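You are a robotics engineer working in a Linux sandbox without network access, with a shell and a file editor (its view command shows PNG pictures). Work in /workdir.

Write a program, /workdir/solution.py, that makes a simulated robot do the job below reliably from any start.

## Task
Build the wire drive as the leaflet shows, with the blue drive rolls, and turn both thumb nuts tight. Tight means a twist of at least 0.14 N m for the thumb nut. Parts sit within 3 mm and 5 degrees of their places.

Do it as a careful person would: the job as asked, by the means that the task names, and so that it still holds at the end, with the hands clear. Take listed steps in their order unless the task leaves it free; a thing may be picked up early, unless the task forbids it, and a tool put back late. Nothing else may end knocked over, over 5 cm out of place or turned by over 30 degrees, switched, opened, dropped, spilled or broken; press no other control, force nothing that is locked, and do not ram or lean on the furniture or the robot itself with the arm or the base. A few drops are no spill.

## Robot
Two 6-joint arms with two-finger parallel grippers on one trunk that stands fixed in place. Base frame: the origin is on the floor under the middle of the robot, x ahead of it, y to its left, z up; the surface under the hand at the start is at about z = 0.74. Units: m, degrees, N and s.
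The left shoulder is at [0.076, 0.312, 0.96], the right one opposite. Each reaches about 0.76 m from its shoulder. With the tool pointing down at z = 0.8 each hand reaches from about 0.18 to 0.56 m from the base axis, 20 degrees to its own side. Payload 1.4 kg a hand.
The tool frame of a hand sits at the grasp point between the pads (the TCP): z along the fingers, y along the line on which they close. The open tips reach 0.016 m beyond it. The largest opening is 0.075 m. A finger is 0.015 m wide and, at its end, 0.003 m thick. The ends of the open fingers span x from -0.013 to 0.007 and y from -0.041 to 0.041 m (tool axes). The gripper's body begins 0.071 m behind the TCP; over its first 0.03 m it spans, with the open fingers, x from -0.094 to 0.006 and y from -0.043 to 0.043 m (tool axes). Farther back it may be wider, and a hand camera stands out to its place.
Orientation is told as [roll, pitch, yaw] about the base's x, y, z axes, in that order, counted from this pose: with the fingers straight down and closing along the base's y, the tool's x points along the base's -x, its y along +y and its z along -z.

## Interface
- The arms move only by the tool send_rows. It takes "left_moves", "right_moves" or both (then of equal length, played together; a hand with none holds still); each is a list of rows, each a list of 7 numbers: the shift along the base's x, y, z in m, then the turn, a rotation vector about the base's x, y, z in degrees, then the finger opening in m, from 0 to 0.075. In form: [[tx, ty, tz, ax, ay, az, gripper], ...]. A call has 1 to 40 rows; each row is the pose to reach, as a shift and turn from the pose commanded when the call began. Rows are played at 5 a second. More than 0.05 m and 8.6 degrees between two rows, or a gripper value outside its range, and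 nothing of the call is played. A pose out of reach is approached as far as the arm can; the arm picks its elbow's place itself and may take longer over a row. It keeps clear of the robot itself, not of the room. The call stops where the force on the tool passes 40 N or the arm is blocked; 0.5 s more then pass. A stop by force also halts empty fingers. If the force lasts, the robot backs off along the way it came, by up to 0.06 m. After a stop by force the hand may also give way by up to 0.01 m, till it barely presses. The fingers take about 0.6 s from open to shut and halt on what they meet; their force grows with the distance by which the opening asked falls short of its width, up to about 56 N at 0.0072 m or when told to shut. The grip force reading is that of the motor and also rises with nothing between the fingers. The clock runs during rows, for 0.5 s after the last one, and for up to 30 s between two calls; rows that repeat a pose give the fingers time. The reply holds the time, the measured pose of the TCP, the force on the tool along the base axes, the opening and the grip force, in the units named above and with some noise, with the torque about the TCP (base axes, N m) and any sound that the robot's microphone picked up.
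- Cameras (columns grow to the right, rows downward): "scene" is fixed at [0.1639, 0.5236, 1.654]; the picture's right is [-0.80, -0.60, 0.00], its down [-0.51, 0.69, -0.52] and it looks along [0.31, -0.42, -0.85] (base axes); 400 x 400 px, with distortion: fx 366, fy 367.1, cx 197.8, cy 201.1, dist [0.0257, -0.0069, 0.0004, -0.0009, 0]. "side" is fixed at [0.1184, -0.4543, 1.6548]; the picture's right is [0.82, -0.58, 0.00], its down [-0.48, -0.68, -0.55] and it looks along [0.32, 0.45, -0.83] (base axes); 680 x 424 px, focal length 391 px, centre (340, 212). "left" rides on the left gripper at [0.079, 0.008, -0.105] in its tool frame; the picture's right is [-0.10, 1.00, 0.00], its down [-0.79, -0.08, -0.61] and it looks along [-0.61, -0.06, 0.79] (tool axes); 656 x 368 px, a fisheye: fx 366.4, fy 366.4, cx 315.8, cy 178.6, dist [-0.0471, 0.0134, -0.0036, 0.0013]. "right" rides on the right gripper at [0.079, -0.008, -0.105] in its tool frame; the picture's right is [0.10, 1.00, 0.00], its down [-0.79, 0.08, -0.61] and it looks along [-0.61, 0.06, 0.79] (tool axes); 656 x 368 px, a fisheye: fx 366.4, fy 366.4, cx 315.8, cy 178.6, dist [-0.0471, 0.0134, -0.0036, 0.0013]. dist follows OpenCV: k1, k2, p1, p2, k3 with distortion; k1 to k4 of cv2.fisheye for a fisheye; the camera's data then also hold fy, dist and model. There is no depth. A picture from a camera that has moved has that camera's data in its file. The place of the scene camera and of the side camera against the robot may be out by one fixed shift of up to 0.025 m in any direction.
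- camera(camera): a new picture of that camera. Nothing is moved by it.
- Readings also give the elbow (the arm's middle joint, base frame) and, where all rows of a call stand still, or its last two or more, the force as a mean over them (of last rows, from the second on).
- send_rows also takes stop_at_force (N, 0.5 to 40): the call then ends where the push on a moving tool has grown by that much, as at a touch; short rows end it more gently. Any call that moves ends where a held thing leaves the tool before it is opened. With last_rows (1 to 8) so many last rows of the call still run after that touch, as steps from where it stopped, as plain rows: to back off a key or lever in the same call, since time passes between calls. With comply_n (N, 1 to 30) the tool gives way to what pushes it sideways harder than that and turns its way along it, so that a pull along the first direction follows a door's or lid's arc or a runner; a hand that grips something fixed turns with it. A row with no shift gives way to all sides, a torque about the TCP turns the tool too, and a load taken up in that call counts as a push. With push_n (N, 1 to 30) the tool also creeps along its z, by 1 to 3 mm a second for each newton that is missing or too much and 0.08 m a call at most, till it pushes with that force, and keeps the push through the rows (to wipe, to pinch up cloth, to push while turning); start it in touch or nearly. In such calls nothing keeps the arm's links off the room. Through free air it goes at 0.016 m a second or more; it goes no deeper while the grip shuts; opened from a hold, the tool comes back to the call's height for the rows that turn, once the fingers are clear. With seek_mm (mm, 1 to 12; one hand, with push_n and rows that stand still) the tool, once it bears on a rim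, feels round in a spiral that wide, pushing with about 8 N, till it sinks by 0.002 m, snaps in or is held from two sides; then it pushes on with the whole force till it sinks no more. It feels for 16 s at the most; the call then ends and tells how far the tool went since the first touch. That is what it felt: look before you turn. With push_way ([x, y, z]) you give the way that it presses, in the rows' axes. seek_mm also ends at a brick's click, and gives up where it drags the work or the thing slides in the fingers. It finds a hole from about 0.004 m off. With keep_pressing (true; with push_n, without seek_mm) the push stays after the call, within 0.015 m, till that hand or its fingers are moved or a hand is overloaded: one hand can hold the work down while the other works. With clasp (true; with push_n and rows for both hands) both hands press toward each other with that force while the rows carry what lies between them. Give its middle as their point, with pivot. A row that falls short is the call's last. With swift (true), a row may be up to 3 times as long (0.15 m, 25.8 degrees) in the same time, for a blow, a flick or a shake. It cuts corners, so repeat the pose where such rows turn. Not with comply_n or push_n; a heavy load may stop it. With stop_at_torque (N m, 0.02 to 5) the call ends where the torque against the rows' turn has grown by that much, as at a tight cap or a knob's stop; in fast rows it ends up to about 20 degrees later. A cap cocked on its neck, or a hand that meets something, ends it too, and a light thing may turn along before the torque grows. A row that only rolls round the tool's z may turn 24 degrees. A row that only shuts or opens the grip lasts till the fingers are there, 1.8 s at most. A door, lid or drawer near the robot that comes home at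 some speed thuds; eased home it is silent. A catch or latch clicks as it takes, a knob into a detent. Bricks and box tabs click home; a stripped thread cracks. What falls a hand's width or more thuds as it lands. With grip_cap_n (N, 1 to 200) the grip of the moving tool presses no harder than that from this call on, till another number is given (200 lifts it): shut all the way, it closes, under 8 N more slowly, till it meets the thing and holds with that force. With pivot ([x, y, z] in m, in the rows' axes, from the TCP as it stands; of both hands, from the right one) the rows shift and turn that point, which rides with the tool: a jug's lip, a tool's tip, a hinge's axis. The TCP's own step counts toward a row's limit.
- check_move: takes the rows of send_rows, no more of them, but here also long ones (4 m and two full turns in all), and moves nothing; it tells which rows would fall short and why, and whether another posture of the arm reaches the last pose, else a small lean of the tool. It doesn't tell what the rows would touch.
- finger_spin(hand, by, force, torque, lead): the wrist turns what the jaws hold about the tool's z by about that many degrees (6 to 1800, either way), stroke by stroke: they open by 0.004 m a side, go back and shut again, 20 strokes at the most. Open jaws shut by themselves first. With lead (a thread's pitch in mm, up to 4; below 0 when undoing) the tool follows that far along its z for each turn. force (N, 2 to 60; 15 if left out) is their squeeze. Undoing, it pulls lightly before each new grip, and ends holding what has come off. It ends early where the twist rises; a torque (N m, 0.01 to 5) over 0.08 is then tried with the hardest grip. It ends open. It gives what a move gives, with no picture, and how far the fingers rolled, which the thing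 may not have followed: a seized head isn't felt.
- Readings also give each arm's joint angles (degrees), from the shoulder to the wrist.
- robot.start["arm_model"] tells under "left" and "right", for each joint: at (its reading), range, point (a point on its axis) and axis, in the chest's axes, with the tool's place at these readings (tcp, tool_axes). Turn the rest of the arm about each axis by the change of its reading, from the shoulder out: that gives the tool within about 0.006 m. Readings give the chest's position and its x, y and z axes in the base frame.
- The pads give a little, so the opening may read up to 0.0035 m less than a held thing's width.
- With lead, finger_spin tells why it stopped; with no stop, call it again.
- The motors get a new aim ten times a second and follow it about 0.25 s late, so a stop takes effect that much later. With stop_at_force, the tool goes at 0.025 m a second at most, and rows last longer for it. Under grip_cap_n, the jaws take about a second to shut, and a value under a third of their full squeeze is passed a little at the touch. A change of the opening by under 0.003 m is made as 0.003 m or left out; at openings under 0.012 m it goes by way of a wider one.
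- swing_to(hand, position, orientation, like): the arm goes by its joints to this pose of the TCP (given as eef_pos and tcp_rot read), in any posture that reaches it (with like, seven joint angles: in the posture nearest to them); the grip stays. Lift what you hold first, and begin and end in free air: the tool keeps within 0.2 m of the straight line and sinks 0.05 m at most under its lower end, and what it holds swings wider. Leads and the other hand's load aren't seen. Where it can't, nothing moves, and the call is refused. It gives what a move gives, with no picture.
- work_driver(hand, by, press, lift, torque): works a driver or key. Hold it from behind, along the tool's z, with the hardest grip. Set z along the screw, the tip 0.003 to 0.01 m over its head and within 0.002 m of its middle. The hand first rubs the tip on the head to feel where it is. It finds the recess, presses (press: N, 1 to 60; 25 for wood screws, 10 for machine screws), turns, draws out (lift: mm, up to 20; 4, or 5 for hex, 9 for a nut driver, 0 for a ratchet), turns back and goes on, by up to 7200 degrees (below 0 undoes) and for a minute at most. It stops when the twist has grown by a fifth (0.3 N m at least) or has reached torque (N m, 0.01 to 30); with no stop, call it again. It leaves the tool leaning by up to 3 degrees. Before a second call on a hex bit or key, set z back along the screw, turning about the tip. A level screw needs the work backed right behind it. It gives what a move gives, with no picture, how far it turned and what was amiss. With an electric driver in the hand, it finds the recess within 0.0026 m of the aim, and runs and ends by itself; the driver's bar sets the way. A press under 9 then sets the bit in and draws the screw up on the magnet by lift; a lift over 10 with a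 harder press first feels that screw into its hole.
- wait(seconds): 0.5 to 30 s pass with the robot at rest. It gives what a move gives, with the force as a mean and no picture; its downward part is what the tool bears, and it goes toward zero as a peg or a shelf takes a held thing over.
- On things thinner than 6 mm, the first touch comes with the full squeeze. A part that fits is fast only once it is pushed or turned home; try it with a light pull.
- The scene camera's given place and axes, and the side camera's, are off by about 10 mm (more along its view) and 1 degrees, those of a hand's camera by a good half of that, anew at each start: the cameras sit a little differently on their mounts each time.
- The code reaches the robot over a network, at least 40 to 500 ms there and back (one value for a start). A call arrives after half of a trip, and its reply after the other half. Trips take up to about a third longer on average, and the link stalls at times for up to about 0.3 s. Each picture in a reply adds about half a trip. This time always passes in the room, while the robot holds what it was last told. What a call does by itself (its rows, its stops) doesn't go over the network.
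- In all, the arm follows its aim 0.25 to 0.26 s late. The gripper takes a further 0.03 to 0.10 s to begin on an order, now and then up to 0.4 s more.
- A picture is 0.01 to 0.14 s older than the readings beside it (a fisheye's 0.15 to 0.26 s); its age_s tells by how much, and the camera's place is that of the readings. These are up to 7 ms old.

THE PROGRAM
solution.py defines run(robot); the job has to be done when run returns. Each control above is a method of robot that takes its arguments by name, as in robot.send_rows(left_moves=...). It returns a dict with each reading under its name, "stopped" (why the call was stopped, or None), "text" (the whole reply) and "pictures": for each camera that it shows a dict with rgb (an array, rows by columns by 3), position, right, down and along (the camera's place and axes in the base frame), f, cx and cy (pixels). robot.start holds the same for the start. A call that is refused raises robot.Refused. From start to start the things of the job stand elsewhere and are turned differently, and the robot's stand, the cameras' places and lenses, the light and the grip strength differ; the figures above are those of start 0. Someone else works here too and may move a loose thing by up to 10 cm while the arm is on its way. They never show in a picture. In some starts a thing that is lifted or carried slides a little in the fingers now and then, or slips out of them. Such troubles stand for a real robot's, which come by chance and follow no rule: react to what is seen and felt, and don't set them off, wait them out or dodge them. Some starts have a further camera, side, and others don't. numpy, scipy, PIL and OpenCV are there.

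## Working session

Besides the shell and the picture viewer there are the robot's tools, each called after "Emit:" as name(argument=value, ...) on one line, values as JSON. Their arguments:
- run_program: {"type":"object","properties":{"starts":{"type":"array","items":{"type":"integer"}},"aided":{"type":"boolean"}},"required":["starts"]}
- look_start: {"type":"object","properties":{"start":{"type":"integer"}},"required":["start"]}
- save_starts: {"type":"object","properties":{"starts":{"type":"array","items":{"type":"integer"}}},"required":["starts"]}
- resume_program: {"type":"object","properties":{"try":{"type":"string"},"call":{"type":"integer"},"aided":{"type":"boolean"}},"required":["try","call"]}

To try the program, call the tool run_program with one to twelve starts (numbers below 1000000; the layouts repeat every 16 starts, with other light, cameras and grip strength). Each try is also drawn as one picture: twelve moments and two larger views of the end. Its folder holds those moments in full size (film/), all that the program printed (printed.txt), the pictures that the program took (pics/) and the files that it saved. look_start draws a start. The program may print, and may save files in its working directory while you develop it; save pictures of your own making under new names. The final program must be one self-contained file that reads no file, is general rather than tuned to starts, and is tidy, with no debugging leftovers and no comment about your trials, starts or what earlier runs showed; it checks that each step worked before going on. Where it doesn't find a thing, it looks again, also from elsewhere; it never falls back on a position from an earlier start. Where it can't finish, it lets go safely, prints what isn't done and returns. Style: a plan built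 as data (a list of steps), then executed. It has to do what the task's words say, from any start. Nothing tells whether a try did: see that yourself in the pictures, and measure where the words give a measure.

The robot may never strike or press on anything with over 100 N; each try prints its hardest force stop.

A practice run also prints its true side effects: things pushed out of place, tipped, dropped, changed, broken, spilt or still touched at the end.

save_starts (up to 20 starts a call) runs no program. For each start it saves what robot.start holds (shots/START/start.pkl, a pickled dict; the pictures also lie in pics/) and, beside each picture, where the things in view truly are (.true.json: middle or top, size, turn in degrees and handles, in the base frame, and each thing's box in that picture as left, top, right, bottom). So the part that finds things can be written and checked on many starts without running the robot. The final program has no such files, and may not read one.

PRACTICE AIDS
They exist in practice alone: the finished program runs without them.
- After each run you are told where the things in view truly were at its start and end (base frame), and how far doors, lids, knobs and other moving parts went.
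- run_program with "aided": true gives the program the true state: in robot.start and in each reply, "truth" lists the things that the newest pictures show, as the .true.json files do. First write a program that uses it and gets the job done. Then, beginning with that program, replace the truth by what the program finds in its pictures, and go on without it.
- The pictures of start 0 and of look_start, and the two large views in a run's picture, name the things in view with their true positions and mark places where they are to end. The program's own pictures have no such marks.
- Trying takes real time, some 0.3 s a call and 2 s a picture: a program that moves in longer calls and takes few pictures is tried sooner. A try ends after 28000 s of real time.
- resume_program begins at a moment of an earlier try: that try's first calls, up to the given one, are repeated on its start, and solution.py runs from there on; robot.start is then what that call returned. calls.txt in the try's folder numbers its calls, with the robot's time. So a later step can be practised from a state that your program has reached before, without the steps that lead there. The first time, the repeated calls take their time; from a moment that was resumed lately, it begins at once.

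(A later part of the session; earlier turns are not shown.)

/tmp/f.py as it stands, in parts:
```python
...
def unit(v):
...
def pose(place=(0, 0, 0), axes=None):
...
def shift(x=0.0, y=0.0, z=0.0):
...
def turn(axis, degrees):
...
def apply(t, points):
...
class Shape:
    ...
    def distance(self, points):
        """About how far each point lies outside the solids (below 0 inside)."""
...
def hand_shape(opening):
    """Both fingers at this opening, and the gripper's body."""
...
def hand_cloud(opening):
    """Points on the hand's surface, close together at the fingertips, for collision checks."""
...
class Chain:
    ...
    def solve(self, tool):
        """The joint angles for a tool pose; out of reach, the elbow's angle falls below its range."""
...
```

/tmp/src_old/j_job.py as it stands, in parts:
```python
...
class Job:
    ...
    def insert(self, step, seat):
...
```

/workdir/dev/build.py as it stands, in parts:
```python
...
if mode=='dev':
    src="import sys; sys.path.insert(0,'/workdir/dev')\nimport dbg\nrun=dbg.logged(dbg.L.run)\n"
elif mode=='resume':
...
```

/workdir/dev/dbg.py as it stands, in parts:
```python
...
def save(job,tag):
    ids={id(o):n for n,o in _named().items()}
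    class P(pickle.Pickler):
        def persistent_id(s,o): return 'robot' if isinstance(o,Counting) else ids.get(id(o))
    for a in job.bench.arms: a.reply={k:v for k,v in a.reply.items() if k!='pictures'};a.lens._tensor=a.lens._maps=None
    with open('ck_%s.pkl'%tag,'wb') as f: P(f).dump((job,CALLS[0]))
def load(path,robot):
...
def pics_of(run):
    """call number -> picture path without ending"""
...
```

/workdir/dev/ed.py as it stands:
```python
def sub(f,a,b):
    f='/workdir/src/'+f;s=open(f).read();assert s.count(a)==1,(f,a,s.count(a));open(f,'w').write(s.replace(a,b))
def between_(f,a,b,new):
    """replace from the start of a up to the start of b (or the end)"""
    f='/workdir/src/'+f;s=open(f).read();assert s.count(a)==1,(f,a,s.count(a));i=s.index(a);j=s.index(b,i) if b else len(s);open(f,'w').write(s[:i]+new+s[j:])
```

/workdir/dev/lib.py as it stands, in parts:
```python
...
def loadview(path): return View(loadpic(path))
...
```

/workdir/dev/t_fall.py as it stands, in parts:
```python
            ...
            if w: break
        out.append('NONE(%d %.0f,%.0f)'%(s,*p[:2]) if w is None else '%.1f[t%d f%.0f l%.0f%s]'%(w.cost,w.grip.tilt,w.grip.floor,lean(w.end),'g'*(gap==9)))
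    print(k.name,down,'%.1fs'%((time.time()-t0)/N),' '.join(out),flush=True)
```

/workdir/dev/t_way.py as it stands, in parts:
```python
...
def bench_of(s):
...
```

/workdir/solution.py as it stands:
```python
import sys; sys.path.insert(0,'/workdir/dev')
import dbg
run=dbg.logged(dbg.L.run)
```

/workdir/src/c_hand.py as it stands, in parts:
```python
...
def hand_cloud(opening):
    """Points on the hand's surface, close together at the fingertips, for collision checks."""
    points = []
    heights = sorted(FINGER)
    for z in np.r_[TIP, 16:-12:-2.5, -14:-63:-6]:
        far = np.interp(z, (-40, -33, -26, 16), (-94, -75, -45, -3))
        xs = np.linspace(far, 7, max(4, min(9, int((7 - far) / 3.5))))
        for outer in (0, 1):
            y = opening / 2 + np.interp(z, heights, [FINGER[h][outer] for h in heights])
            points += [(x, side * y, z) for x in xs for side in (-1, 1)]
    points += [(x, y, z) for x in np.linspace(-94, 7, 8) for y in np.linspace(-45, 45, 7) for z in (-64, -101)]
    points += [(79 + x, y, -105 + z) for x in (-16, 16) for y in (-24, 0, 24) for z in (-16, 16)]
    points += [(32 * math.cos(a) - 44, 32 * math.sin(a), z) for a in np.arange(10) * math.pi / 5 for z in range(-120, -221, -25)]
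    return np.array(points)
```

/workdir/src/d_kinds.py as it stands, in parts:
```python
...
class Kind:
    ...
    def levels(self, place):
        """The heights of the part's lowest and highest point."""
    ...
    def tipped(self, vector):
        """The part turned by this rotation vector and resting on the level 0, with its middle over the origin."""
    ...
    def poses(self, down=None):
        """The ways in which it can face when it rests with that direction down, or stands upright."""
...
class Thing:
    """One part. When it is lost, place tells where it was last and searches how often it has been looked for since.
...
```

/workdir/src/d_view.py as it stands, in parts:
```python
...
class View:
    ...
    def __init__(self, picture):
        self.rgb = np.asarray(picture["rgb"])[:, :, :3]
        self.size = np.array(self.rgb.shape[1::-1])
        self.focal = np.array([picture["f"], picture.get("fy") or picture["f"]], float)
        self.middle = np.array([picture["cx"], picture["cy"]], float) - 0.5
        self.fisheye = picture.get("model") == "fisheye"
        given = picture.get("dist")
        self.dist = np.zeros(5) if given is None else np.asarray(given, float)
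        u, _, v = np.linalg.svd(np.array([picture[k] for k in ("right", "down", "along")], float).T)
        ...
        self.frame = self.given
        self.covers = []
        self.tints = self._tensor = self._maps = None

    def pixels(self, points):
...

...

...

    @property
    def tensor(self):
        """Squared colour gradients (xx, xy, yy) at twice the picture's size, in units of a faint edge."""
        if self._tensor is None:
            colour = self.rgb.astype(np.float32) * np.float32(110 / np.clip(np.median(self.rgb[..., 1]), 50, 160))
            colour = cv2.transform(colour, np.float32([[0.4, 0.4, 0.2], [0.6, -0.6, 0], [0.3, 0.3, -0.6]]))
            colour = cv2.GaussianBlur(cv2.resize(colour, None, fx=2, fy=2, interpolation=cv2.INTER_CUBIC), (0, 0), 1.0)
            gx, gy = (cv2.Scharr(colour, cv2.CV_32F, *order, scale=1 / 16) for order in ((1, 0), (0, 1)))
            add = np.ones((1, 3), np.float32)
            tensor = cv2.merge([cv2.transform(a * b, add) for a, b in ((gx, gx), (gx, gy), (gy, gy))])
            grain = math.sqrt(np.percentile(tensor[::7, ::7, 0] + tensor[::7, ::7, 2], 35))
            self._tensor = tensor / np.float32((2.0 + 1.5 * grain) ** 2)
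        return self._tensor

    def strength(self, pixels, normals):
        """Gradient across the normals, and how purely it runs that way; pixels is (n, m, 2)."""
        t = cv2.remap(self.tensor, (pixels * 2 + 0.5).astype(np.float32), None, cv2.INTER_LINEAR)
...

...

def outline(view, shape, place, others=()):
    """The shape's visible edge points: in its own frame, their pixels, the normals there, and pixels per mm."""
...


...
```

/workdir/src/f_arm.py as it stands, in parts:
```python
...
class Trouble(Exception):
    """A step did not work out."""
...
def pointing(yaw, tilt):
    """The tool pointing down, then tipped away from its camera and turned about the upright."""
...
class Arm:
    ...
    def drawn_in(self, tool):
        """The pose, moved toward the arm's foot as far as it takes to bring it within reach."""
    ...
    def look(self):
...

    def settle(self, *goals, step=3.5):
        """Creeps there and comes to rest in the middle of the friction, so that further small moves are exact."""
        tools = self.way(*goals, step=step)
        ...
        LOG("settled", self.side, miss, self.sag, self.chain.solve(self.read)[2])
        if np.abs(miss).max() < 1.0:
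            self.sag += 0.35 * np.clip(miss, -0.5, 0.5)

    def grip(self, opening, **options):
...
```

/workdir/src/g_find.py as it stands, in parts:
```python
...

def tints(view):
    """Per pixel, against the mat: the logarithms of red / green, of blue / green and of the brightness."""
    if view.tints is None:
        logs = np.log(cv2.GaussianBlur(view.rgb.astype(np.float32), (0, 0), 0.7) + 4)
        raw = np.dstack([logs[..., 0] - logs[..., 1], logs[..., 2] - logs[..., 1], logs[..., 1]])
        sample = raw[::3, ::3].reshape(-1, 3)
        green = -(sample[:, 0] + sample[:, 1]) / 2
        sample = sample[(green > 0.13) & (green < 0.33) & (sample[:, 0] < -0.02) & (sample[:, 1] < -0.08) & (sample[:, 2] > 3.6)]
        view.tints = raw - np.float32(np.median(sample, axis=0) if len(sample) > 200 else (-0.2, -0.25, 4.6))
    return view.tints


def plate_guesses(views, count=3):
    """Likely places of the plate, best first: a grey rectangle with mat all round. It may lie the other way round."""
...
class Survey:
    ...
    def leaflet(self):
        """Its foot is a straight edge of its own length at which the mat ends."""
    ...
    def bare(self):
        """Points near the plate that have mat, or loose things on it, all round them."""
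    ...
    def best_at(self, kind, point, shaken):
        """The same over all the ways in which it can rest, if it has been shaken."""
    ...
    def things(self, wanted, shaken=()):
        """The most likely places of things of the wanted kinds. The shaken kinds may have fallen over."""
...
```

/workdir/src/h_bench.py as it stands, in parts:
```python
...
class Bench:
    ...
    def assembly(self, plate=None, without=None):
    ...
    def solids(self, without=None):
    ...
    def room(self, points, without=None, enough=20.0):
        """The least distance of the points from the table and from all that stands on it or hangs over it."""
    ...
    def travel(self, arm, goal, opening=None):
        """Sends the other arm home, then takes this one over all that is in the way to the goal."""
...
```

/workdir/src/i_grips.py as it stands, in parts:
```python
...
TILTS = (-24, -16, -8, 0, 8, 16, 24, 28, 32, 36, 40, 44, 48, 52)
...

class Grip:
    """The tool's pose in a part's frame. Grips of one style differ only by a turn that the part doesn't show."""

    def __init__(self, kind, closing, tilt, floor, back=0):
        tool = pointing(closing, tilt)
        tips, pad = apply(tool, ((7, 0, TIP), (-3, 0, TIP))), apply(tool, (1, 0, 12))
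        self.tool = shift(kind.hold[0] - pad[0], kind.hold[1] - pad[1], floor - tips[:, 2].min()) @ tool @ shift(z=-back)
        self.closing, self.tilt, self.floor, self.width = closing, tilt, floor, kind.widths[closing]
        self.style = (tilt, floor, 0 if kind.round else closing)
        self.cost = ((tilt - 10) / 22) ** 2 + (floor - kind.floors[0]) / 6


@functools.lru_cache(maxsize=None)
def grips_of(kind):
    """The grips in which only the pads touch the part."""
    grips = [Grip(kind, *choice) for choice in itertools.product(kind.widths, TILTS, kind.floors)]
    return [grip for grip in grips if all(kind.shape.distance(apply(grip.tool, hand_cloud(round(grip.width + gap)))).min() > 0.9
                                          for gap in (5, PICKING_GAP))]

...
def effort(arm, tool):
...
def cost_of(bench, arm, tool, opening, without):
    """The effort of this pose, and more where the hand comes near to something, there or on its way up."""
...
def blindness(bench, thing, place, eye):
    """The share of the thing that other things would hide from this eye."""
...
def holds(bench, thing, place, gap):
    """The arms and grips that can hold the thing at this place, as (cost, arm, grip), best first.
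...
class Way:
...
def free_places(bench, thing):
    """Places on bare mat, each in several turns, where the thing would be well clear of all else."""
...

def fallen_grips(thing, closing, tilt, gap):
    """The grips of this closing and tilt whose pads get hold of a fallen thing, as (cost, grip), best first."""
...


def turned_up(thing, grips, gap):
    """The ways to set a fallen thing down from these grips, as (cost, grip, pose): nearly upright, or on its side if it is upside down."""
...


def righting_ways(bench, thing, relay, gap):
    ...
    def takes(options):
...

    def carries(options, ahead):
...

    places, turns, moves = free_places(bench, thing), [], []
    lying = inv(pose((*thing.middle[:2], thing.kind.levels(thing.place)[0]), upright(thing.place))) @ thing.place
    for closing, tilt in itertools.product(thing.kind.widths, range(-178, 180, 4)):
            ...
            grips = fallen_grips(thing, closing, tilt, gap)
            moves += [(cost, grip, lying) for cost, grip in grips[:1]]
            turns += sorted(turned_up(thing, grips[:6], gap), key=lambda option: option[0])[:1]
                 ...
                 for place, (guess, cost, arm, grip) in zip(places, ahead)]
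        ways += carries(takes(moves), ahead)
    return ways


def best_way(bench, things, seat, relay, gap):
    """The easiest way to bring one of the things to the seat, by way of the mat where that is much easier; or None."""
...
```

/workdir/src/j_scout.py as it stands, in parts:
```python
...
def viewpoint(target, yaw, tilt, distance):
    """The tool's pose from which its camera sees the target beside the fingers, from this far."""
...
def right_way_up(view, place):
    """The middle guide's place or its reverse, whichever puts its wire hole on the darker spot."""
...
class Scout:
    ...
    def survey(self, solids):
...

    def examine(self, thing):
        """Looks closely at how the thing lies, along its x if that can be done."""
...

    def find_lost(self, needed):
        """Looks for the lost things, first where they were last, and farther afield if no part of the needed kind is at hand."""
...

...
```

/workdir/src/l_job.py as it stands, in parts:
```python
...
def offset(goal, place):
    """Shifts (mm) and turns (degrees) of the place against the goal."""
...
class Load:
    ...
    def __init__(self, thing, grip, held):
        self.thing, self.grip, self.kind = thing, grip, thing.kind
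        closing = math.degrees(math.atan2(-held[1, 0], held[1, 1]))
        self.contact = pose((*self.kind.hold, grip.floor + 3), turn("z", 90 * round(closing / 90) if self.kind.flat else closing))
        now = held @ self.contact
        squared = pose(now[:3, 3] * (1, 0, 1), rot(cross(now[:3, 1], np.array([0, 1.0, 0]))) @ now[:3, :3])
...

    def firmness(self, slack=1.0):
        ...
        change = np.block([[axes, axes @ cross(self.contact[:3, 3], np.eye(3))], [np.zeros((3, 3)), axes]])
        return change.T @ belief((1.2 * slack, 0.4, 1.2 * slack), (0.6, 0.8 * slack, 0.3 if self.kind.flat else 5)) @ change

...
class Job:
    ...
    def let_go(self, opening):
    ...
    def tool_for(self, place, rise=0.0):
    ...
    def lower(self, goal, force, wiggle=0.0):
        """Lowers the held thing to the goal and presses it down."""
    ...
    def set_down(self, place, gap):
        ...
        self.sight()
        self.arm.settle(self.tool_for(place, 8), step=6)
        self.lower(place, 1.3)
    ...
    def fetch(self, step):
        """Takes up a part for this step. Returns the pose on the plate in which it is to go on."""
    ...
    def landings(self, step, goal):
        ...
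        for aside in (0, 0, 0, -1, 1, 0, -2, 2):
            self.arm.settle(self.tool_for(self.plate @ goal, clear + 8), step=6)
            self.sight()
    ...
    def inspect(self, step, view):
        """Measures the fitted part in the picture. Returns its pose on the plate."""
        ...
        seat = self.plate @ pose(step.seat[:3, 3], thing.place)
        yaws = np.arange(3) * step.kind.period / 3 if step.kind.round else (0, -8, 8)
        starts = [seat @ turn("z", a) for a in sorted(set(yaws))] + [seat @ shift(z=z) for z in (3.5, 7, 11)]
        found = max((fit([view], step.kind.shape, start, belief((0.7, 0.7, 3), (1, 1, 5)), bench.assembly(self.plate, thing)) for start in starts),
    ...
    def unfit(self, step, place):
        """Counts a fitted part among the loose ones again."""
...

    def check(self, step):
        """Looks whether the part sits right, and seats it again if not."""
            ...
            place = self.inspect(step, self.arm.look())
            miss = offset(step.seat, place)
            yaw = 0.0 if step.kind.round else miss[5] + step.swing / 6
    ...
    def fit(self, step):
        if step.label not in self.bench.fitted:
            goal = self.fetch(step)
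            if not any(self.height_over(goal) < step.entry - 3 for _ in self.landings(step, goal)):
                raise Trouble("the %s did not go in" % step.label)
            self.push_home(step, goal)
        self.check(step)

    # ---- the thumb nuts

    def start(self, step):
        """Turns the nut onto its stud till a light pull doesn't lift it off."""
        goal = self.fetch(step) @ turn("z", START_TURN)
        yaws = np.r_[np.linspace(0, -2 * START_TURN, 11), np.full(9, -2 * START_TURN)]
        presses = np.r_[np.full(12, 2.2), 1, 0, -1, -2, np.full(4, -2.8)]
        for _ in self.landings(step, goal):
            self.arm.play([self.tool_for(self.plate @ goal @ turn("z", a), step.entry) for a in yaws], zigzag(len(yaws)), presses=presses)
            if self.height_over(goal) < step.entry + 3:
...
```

```bash
cd /workdir; cat > /tmp/e2.py <<'E'
import sys; sys.path.insert(0,'/workdir/dev')
from ed import *
between_('i_grips.py','class Grip:','@functools','''class Grip:
    """The tool's pose in a part's frame. Grips of one style differ only by a turn that the part doesn't show.

    A fallen part can also be held by its top and foot; ends is then the frame in which closing, tilt and floor count.
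    """

    def __init__(self, kind, closing, tilt, floor, back=0, ends=None):
        self.frame = shift(*kind.hold) if ends is None else ends
        self.width, self.flat = (kind.widths[closing], kind.flat) if ends is None else (kind.height - 0.3, True)
        tool = pointing(closing, tilt)
        tips, pad = apply(tool, ((7, 0, TIP), (-3, 0, TIP))), apply(tool, (1, 0, 12))
        self.tool = self.frame @ shift(-pad[0], -pad[1], floor - tips[:, 2].min()) @ tool @ shift(z=-back)
        self.closing, self.tilt, self.floor = closing, tilt, floor
        self.style = (tilt, floor, 0 if kind.round else closing)
        self.cost = ((tilt - 10) / 22) ** 2 + (floor - kind.floors[0]) / 6


''')
between_('i_grips.py','def fallen_grips(thing','def turned_up(','''def fallen_grips(thing, closing, tilt, gap, ends=None):
    """The grips of this closing and tilt whose pads get hold of a fallen thing, as (cost, grip), best first."""
    kind, lowest, options = thing.kind, thing.kind.levels(thing.place)[0], []
    for floor, back in itertools.product(np.arange(kind.height, -8, -2.5), (0, 3, 6)):
        grip = Grip(kind, closing, tilt, floor, back, ends)
        cloud, pads = hand_cloud(round(grip.width + gap)), itertools.product((-2, 2, 6), (1 - grip.width / 2, grip.width / 2 - 1), (7, 11, 15))
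        touch = np.mean(kind.shape.distance(apply(grip.tool, list(pads))) < 0.3)
        if touch >= 0.3 and apply(thing.place @ grip.tool, cloud)[:, 2].min() > lowest + 1:
            clear = min(kind.shape.distance(apply(pose(thing.place[2, :3] * rise) @ grip.tool, cloud)).min() for rise in (0, 6, 12, 20))
            options += [(2 * (1 - touch) + max(0, 3 - clear) ** 2 / 2, grip)] * bool(clear > 1)
    return sorted(options, key=lambda option: option[0])


def end_grips(thing, gap):
    """The best grips by top and foot of a thing that lies on its side."""
    kind, up = thing.kind, unit(thing.place[2, :3] * (1, 1, 0) + 1e-9)
    middle = np.array([*kind.hold, kind.height / 2])
    ends = pose(middle - up * (apply(thing.place, middle)[2] - kind.levels(thing.place)[0]), np.c_[(-up[1], up[0], 0), (0, 0, 1), up])
    return [option for closing, tilt in itertools.product((0, 180), TILTS) if abs(thing.place[2, 2]) < 0.2
            for option in fallen_grips(thing, closing, tilt, gap, ends)[:1]]


''')
sub('i_grips.py','''    places, turns, moves = free_places(bench, thing), [], []
''','''    places, turns, moves = free_places(bench, thing), [], end_grips(thing, gap)
''')
sub('i_grips.py','moves += [(cost, grip, lying) for cost, grip in grips[:1]]','moves += grips[:1]')
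sub('i_grips.py','carries(takes(moves), ahead)','carries(takes((cost, grip, lying) for cost, grip in moves), ahead)')
sub('l_job.py','''        closing = math.degrees(math.atan2(-held[1, 0], held[1, 1]))
        self.contact = pose((*self.kind.hold, grip.floor + 3), turn("z", 90 * round(closing / 90) if self.kind.flat else closing))
''','''        x, y, _ = (held @ grip.frame)[1, :3]
        closing = math.degrees(math.atan2(-x, y))
        self.contact = grip.frame @ shift(z=grip.floor + 3) @ turn("z", 90 * round(closing / 90) if grip.flat else closing)
''')
sub('l_job.py','0.3 if self.kind.flat else 5','0.3 if self.grip.flat else 5')
E
python3 /tmp/e2.py; cd dev;  sed -i "s/out.append('NONE(%d %.0f,%.0f)'%(s,\*p\[:2\])/out.append('NONE(%d %.0f,%.0f r%.0f)'%(s,*p[:2],min(sh.distance(apply(inv(pl)@th.place,k.shape.skin)+(0,0,0)).min() for sh,pl in [(PLATE,B.plate@shift(z=-35))]))/" t_fall.py; (timeout 500 python3 t_fall.py 1 8 MIDDLE_GUIDE > ../v/f1.txt 2>&1 &) ; timeout 500 python3 t_fall.py 1 12 TENSIONER; cat ../v/f1.txt
```

```text
tensioner (1, -0.08, 0) 7.5s NONE(7 613,-64 r37) NONE(13 567,-37 r-6) 12.4[t36 f1 l90] 12.1[t36 f1 l90] 13.5[t122 f24 l90] 12.1[t36 f1 l90] NONE(10 595,-64 r4) 15.9[t106 f21 l90] 12.1[t36 f1 l90] 9.4[t58 f14 l3] 14.3[t134 f6 l90] NONE(8 358,-424 r-6)
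middle guide (0, 1, 0) 4.7s 10.9[t-54 f16 l12g] 5.7[t-42 f14 l3] 10.9[t138 f34 l90] 9.0[t8 f1 l90] 9.1[t48 f1 l90] NONE(0 480,164 r7) 8.9[t-42 f14 l3] 8.9[t0 f1 l90]
middle guide (1, 0, 0) 4.3s 9.6[t74 f21 l18] 7.8[t-54 f19 l12] 8.3[t36 f9 l90] 5.6[t-38 f16 l0] 10.1[t52 f20 l0] 10.0[t44 f9 l90] NONE(3 470,143 r-4) 8.4[t48 f9 l90]
```

```bash
cd /workdir/dev; cat > t_fall2.py <<'E'
from t_way import *
import lib as L
L.LOG=lambda *a:None
B=bench_of(7);k=TENSIONER;th=[t for t in B.loose if t.kind is k][0]
n=[st.kind for st in PLAN].index(k)
for st in PLAN[:n]:
    if st.action!='tighten': B.loose.remove([t for t in B.loose if t.kind is st.kind][0]);B.fitted[st.label]=Thing(st.kind,st.seat)
for i in range(0,24,3):
    th.place=pose((613,-64,740))@k.poses(FALLS[k][0])[i]
    o=[]
    for c,g in end_grips(th,9):
        for arm in B.arms:
            t=th.place@g.tool
            if effort(arm,t)<math.inf: o.append('%s%d/%d:%.0f'%(arm.side[0],g.closing,g.tilt,B.room(apply(t,hand_cloud(round(g.width+9))),th)))
    w=best_way(B,[th],B.plate@PLAN[n].seat,True,9)
    print(i,th.place[:2,3].round(),w and round(w.cost,1),' '.join(o))
E
python3 t_fall2.py
```

```text
0 [599. -90.] 13.6 r180/48:7 r180/52:9
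3 [622. -93.] 14.3 l0/52:-5
6 [639. -78.] None r0/36:2 r0/40:-1 r0/44:-1 r0/48:-0 r0/52:-1
9 [642. -55.] 12.6 r0/36:7 r0/40:7 r0/44:6 r0/48:-1 r0/52:-1
12 [627. -38.] None 
15 [604. -35.] None l180/36:-1 l180/40:-4 l180/44:-4 l180/48:-3 l180/52:-5
18 [587. -50.] 10.8 r180/24:-0 r180/28:-1 r180/32:-2 r180/36:-1 l180/40:-2 r180/40:-2 l180/44:-2 r180/44:-2 l180/48:-1 r180/48:-1 l180/52:-2 r180/52:-2
21 [584. -73.] 12.1 r180/24:7 r180/28:7 r180/32:7 r180/36:7 r180/40:7 r180/44:7 r180/48:7 r180/52:9
```

```bash
cd /workdir; cat > src/k_plan.py <<'E'


# ---------------------------------------------------------------- the plan, in the leaflet's order

class Seat:
    """Where a part sits on the plate, and how high over that it first meets its pin or pocket.

    A part with a swing goes on turned by that many degrees and is then swung shut. A tensioner locks an arm.
    """

    def __init__(self, kind, place, entry, swing=0.0, locks=None):
        self.kind, self.place, self.entry, self.swing, self.locks = kind, place, entry, swing, locks


SEATS = {
    "small gear": Seat(SMALL_GEAR, shift(*SMALL_PIN, 0), 14.5),
    "left large gear": Seat(LARGE_GEAR, shift(*STUDS[0], 0), 28.1),
    "right large gear": Seat(LARGE_GEAR, shift(*STUDS[1], 0), 28.1),
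    "left blue roll": Seat(BLUE_ROLL, shift(*STUDS[0], 8.3), 11.7),
    "right blue roll": Seat(BLUE_ROLL, shift(*STUDS[1], 8.3), 11.7),
    "left thumb nut": Seat(NUT, shift(*STUDS[0], 20.3), 7.8),
    "right thumb nut": Seat(NUT, shift(*STUDS[1], 20.3), 7.8),
    "middle guide": Seat(MIDDLE_GUIDE, shift(*MIDDLE_POCKET, -6.5), 6.5),
    "inlet guide": Seat(INLET_GUIDE, shift(*INLET_POCKET, -6.5), 6.5),
    "left pressure arm": Seat(LEFT_ARM, shift(*ARM_PINS[0], 0), 28.9, swing=-5.0),
    "right pressure arm": Seat(RIGHT_ARM, shift(*ARM_PINS[1], 0), 28.9, swing=5.0),
    "left tensioner": Seat(TENSIONER, shift(*SIDE_PINS[0], 0), 21.0, locks="left pressure arm"),
    "right tensioner": Seat(TENSIONER, shift(*SIDE_PINS[1], 0), 21.0, locks="right pressure arm"),
}


class Step:
    """One of the job's actions, done with the part of this label."""

    def __init__(self, action, label):
        seat = SEATS[label]
        self.action, self.label = action, label
        self.kind, self.seat, self.entry, self.swing, self.locks = seat.kind, seat.place, seat.entry, seat.swing, seat.locks


PLAN = [
    Step("fit", "small gear"),
    Step("fit", "left large gear"),
    Step("fit", "right large gear"),
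    Step("fit", "left blue roll"),
    Step("fit", "right blue roll"),
    Step("start", "left thumb nut"),
    Step("tighten", "left thumb nut"),
    Step("start", "right thumb nut"),
    Step("tighten", "right thumb nut"),
    Step("fit", "middle guide"),
    Step("fit", "inlet guide"),
    Step("fit", "left pressure arm"),
    Step("fit", "right pressure arm"),
    Step("fit", "left tensioner"),
    Step("fit", "right tensioner"),
    Step("review", "left pressure arm"),
    Step("review", "left tensioner"),
    Step("review", "right pressure arm"),
    Step("review", "right tensioner"),
]
E
cat > /tmp/e3.py <<'E'
import sys; sys.path.insert(0,'/workdir/dev')
from ed import *
between_('j_scout.py','    def examine(self, thing):','    def find_lost(','''    def close_look(self, thing, place, lengthwise=0):
        """A close picture of the thing at this place, or None; lengthwise is the worth of looking along its x."""
        bench, middle, options = self.bench, apply(place, thing.kind.shape.centre), []
        for arm, yaw, tilt in itertools.product(bench.arms, range(0, 360, 15), (8, 20, 32)):
            tool = viewpoint(middle, yaw, tilt, 205)
            eye = (tool @ arm.mount)[:3, 3]
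            if effort(arm, tool) < math.inf:
                sight = 20 * blindness(bench, thing, place, eye) - lengthwise * abs(unit(eye - middle) @ place[:3, 0])
                options.append((cost_of(bench, arm, tool, 75, None) + sight, arm, tool))
        cost, arm, tool = min(options, key=lambda option: option[0], default=(math.inf, None, None))
        if cost == math.inf:
            return None
        bench.travel(arm, tool, opening=75)
        return arm.look()

    def examine(self, thing):
        """Looks closely at how the thing lies."""
        bench, view = self.bench, self.close_look(thing, thing.place, 10)
        if view is not None:
            self.views.append(view)
            found = self.survey(bench.solids(thing)).best_at(thing.kind, thing.middle * (1, 1, 0) + (0, 0, bench.table), True)
            LOG("examine", view, found)
            if found is not None and found.score > LIKELY:
                thing.place = right_way_up(view, found.place) if thing.kind is MIDDLE_GUIDE else found.place

''')
sub('l_job.py','''if step.kind.round else (0, -8, 8)
''','''if step.kind.round else (0, -8, 8, 3 * step.swing, 5 * step.swing)
''')
between_('l_job.py','    def check(self, step):','            miss = offset(step.seat, place)','''    def check(self, step, view=None):
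        """Looks whether the part sits right, and seats it again if not. It is less strict after a second look."""
        for allowed in (2.0 if view is None else 2.8, 2.4, 2.8, 2.8):
            place, view = self.inspect(step, view or self.arm.look()), None
''')
sub('l_job.py','''        if step.label not in self.bench.fitted:
            goal = self.fetch(step)
            if not any(''','''        if step.label not in self.bench.fitted:
            if step.locks:
                self.review(Step("review", step.locks))
            goal = self.fetch(step)
            if not any(''')
sub('l_job.py','''        self.check(step)

    # ---- the thumb''','''        self.check(step)

    def review(self, step):
        """Goes back to a part that can swivel, since later work may have turned it."""
        bench = self.bench
        if step.label not in bench.fitted:
            self.fit(step)
        elif view := self.scout.close_look(bench.fitted[step.label], bench.plate @ step.seat):
            self.check(step, view)

    # ---- the thumb''')
sub('f_arm.py','''    def settle(self, *goals, step=3.5):
        """Creeps there and comes to rest in the middle of the friction, so that further small moves are exact."""''','''    def settle(self, *goals, step=3.5, free=False):
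        """Creeps there and comes to rest in the middle of the friction, so that further small moves are exact.

        What the joints then lack is added to their sag, unless it is so much that the hand may be touching something.
        """''')
sub('f_arm.py','''        if np.abs(miss).max() < 1.0:
            self.sag += 0.35 * np.clip(miss, -0.5, 0.5)
''','''        if free or np.abs(miss).max() < 1.0:
            self.sag += 0.6 * np.clip(miss, -2, 2) - 0.25 * np.clip(miss, -0.7, 0.7)
''')
sub('l_job.py','self.arm.settle(self.tool_for(place, 8), step=6)','self.arm.settle(self.tool_for(place, 8), step=6, free=True)')
sub('l_job.py','self.arm.settle(self.tool_for(self.plate @ goal, clear + 8), step=6)','self.arm.settle(self.tool_for(self.plate @ goal, clear + 8), step=6, free=True)')
sub('c_hand.py','for x in (-16, 16) for y in (-24, 0, 24) for z in (-16, 16)]','for x in (-16, 0, 16) for y in (-24, -12, 0, 12, 24) for z in (-16, 0, 16)]')
E
python3 /tmp/e3.py; sed -n '/def check/,/def review/p' src/l_job.py; python3 dev/build.py to /tmp/s.py && python3 -c "import sys; sys.path.insert(0,'/tmp'); import s"
```

```text
    def check(self, step, view=None):
        """Looks whether the part sits right, and seats it again if not. It is less strict after a second look."""
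        for allowed in (2.0 if view is None else 2.8, 2.4, 2.8, 2.8):
            place, view = self.inspect(step, view or self.arm.look()), None
            miss = offset(step.seat, place)
            yaw = 0.0 if step.kind.round else miss[5] + step.swing / 6
            if abs(miss[2]) < allowed and abs(yaw) < allowed * (1.0 if step.swing else 1.4):
                self.bench.fitted[step.label].place = step.seat @ turn("z", heading(place))
                return
            thing = self.unfit(step, self.plate @ place)
            options = holds(self.bench, thing, thing.place, PLACING_GAP)
            if not options:
                break
            self.take(Way(*options[0], thing, thing.place), TIGHT_GAP, from_mat=False)
            self.sight()
            self.push_home(step, step.seat @ turn("z", heading(inv(self.plate) @ self.held_place())))
        raise Trouble("the %s does not sit right" % step.label)

    def fit(self, step):
        if step.label not in self.bench.fitted:
            if step.locks:
                self.review(Step("review", step.locks))
            goal = self.fetch(step)
            if not any(self.height_over(goal) < step.entry - 3 for _ in self.landings(step, goal)):
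                raise Trouble("the %s did not go in" % step.label)
            self.push_home(step, goal)
        self.check(step)

    def review(self, step):
```

```bash
cd /workdir; cat > dev/faults.py <<'E'
"""Practice only: brings about rare troubles at some start numbers so that their handling can be watched."""
from dbg import *
S=START[0]
def arm_off(label,deg,skip):
    fit0,review0=L.Job.fit,L.Job.review
    done=[]
    def check_(J,step):
        th=J.bench.fitted[step.label];J.unfit(step,J.plate@th.place)
        o=holds(J.bench,th,th.place,PLACING_GAP);J.take(Way(*o[0],th,th.place),TIGHT_GAP,from_mat=False);J.sight()
        J.lower(J.plate@step.seat@turn('z',deg),0.7);J.bench.fitted[step.label]=Thing(step.kind,step.seat);J.let_go(J.load.grip.width+7);print('FAULT turned',label,deg)
    def fit(J,step):
        if step.locks==label and skip: step.locks=None
        fit0(J,step)
        if step.label==label and not done: done.append(1);check_(J,step)
    L.Job.fit=fit
def tip(kind,axis,toward=0):
    take0=L.Job.take;done=[]
    def take(J,way,gap,from_mat=True):
        take0(J,way,gap,from_mat)
        if way.thing.kind is kind and not done:
            done.append(1);th=way.thing;arm=J.arm;B=J.bench
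            p=th.place.copy();p[:3,3]+=unit((B.plate[:3,3]-p[:3,3])*(1,1,0))*toward
            opts=[]
            for a,yaw,h in itertools.product((-52,52),range(0,360,20),(3,10,18)):
                e=shift(z=h)@p@turn('z',yaw)@kind.tipped(np.eye(3)[axis]*math.radians(a));t=e@inv(arm.load.held)
                opts.append((cost_of(B,arm,t,50,None)+h/5+10*(B.room(apply(e,kind.shape.skin))<5),t))
            c,t=min(opts,key=lambda o:o[0]);print('FAULT tip',kind.name,c)
            if c<math.inf:
                B.travel(arm,t);arm.grip(arm.opening+22);arm.go(arm.drawn_in(shift(z=50)@arm.aim));arm.opening=0
                raise Trouble('fault')
    L.Job.take=take
def setup():
    if S==112: arm_off('left pressure arm',7,True)
    if S==113: arm_off('right pressure arm',18,False)
    if S==114: tip(MIDDLE_GUIDE,0,10);tip(NUT,0)
    if S==115: tip(TENSIONER,1);tip(INLET_GUIDE,0)
    if S==120: tip(SMALL_GEAR,0);tip(MIDDLE_GUIDE,1)
def run(robot):
    setup();L.run(robot)
E
python3 dev/build.py x faults; cat dev/lib.py | head -20; cd dev; python3 -c "import faults"
```

```text
import glob,os,json,sys,pickle,time
_src=sorted(glob.glob('/workdir/src/*.py'))
for _f in _src: exec(compile(open(_f).read(),_f,'exec'))
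np.set_printoptions(precision=2,suppress=True,linewidth=170)
def loadpic(path):
    p=json.load(open(path+'.json'));p['rgb']=cv2.imread(path+'.png')[:,:,::-1].copy();return p
def loadview(path): return View(loadpic(path))
def draw(view,items,scale=2,crop=None,flip=True,gain=1.0):
    im=cv2.resize(np.clip(view.rgb[:,:,::-1]*float(gain),0,255).astype('uint8'),None,fx=scale,fy=scale,interpolation=cv2.INTER_CUBIC)
    cols=[(0,255,255),(255,0,255),(255,255,0),(0,0,255),(0,255,0)];allp=[]
    for i,(s,T) in enumerate(items):
        _,px,_,_=outline(view,s,T,[x for j,x in enumerate(items) if j!=i]);allp.append(px)
        for u,v in (px+0.5)*scale-0.5: 
            im[int(round(v)),int(round(u))]=cols[i%5]
            if scale>2: im[int(round(v)):int(round(v))+2,int(round(u)):int(round(u))+2]=cols[i%5]
    if crop:
        c=view.project(apply(items[0][1],items[0][0].centre))*scale;w,h=crop[0]*scale,crop[1]*scale
        im=cv2.getRectSubPix(im,(int(w),int(h)),(float(round(c[0]))+0.5,float(round(c[1]))+0.5))
    return im[::-1,::-1].copy() if flip and view.fisheye else im
def mont(path,ims,cols,labels=None):
```

```bash
free -m; cat /sys/fs/cgroup/memory.max /sys/fs/cgroup/memory.peak /sys/fs/cgroup/memory.events 2>/dev/null; cd /workdir; ls runs | sed 's/_.*//' | uniq -c | awk '$1>3' | tr '\n' ' '; df -h /workdir | tail -1; du -sh runs; ls dev; cat dev/t_c11.py | head -30
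```

```text
               total        used        free      shared  buff/cache   available
Mem:            3984         349        3593          13         278        3634
Swap:              0           0           0
      8 025       9 027       4 029       8 030       6 039 /dev/vda        252G  4.6G   77G   6% /
3.0G	runs
__pycache__
arm0.pkl
arm1.pkl
ba0.py
build.py
cal_32.pkl
cal_33.pkl
cal_34.pkl
cal_35.pkl
cal_36.pkl
cal_37.pkl
cal_38.pkl
cal_39.pkl
crop.py
data.py
dbg.py
det_32.pkl
det_43.pkl
ed.py
ex.py
faults.py
fing0.pkl
geo.py
kin.py
lib.py
m_arm.py
m_fing.py
m_parts.py
m_plate.py
mont.py
plate0.pkl
plate1.pkl
plates.pkl
r5.py
snap.py
st.py
t_c10.py
t_c11.py
t_c5.py
t_c6.py
t_c7.py
t_c8.py
t_c9.py
t_cal.py
t_cal2.py
t_cal3.py
t_cal4.py
t_col.py
t_cu.py
t_det.py
t_fall.py
t_fall2.py
t_lay.py
t_leaf.py
t_loc.py
t_mount.py
t_p2.py
t_p3.py
t_plan.py
t_r1.py
t_r2.py
t_rest.py
t_s.py
t_way.py
x1.py
x2.py
x3.py
x4.py
x5.py
x6.py
x7.py
x8.py
x9.py
import sys;sys.path.insert(0,'dev')
import dbg
from t_plan import *
J=dbg.load('runs/039_start109/ck_0.pkl',None);a=J.bench.arms[1];P=plate_of(109);G=a.lens.frame
for f in sorted(glob.glob(f'runs/{sys.argv[1]}/pics/*_right.json'))[:int(sys.argv[2])]:
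    v=loadview(f[:-5]);read=v.given@inv(G);q=a.chain.solve(read);v.tool=read;v.frame=v.tool@a.mount;v.covers=[(hand_shape(75),read)]
    r=plate_in(v,P)
    T=P@inv(r.place)@v.tool
    if r.score>0.38: print(f[-14:-5],q.round(1),round(r.score,2),round(r.length),untwist(T@inv(read))[3:]*57.3,(T-read)[:3,3],json.load(open(f)).get('age_s'))
```

```bash
cd /workdir/dev; cat > t_mem.py <<'E'
from dbg import *
import resource
L.LOG=lambda *a:None
def rss(t): print(t,resource.getrusage(0).ru_maxrss//1024,round(time.process_time(),1))
rss('base')
J=load('/workdir/runs/045_start109/ck_0.pkl',None);B=J.bench;B.fitted={};B.loose=[]
P=pics_of('045_start109');rss('ck')
for c,p in P.items():
    if c<87:
        v=loadview(p);a=B.arms[0 if 'left' in p else 1];v.arm=a;v.angles=a.chain.solve(v.given@inv(a.lens.frame));v.hand=hand_shape(75);J.scout.views.append(v)
s=J.scout.survey(B.assembly());rss('survey');s.leaflet();rss('leaflet')
s=J.scout.survey(B.solids());s.bare();print(len(s.things([k for k in KINDS for _ in range(k.count)])));rss('things')
print(sum(v._tensor is not None for v in J.scout.views))
E
python3 t_mem.py
```

```text
base 83 0.6
ck 84 0.6
survey 170 1.5
leaflet 386 2.4
15
things 487 5.9
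20
```

```bash
cd /workdir; cat > /tmp/e4.py <<'E'
import sys; sys.path.insert(0,'/workdir/dev')
from ed import *
sub('d_view.py','''        self.tints = self._tensor = self._maps = None
''','')
between_('d_view.py','''    @property
    def tensor(self):''','    def strength(','''    @property
    @functools.lru_cache(maxsize=5)
    def tensor(self):
        """Squared colour gradients (xx, xy, yy) at twice the picture's size, in units of a faint edge."""
        colour = self.rgb.astype(np.float32) * np.float32(110 / np.clip(np.median(self.rgb[..., 1]), 50, 160))
        colour = cv2.transform(colour, np.float32([[0.4, 0.4, 0.2], [0.6, -0.6, 0], [0.3, 0.3, -0.6]]))
        colour = cv2.GaussianBlur(cv2.resize(colour, None, fx=2, fy=2, interpolation=cv2.INTER_CUBIC), (0, 0), 1.0)
        gx, gy = (cv2.Scharr(colour, cv2.CV_32F, *order, scale=1 / 16) for order in ((1, 0), (0, 1)))
        add = np.ones((1, 3), np.float32)
        tensor = cv2.merge([cv2.transform(a * b, add) for a, b in ((gx, gx), (gx, gy), (gy, gy))])
        grain = math.sqrt(np.percentile(tensor[::7, ::7, 0] + tensor[::7, ::7, 2], 35))
        tensor /= np.float32((2.0 + 1.5 * grain) ** 2)
        return tensor

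''')
between_('d_view.py','''    @property
    def maps(self):''','def outline(','''    @property
    @functools.lru_cache(maxsize=8)
    def maps(self):
        """Thinned and blurred edges for each of eight directions, at half size."""
        t = cv2.resize(self.tensor, tuple(map(int, self.size)), interpolation=cv2.INTER_AREA)
        total, maps = t[..., 0] + t[..., 2] + 1e-6, []
        for a in np.arange(8) * math.pi / 8:
            x, y = math.cos(a), math.sin(a)
            across = t[..., 0] * x * x + 2 * t[..., 1] * x * y + t[..., 2] * y * y
            pure = (across / total) ** 2
            edge = cv2.dilate(pure ** 2 * pure * across / (3 + across), np.ones((2, 2), np.uint8), anchor=(0, 0))[::2, ::2]
            maps.append(cv2.GaussianBlur(edge, (0, 0), 0.9) - 0.7 * cv2.GaussianBlur(edge, (0, 0), 4))
        return np.array(maps)


''')
between_('g_find.py','def tints(view):','def plate_guesses(','''def tints(view):
    """Per pixel, against the mat: the logarithms of red / green, of blue / green and of the brightness."""
    logs = np.log(cv2.GaussianBlur(view.rgb.astype(np.float32), (0, 0), 0.7) + 4)
    raw = np.dstack([logs[..., 0] - logs[..., 1], logs[..., 2] - logs[..., 1], logs[..., 1]])
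    sample = raw[::3, ::3].reshape(-1, 3)
    green = -(sample[:, 0] + sample[:, 1]) / 2
    sample = sample[(green > 0.13) & (green < 0.33) & (sample[:, 0] < -0.02) & (sample[:, 1] < -0.08) & (sample[:, 2] > 3.6)]
    return raw - np.float32(np.median(sample, axis=0) if len(sample) > 200 else (-0.2, -0.25, 4.6))


''')
E
python3 /tmp/e4.py; sed -i 's/;a.lens._tensor=a.lens._maps=None//' dev/dbg.py; cd dev; sed -i '$d' t_mem.py; python3 t_mem.py
```

```text
base 83 0.8
ck 84 0.8
survey 114 2.1
leaflet 232 5.6
15
things 259 10.5
```

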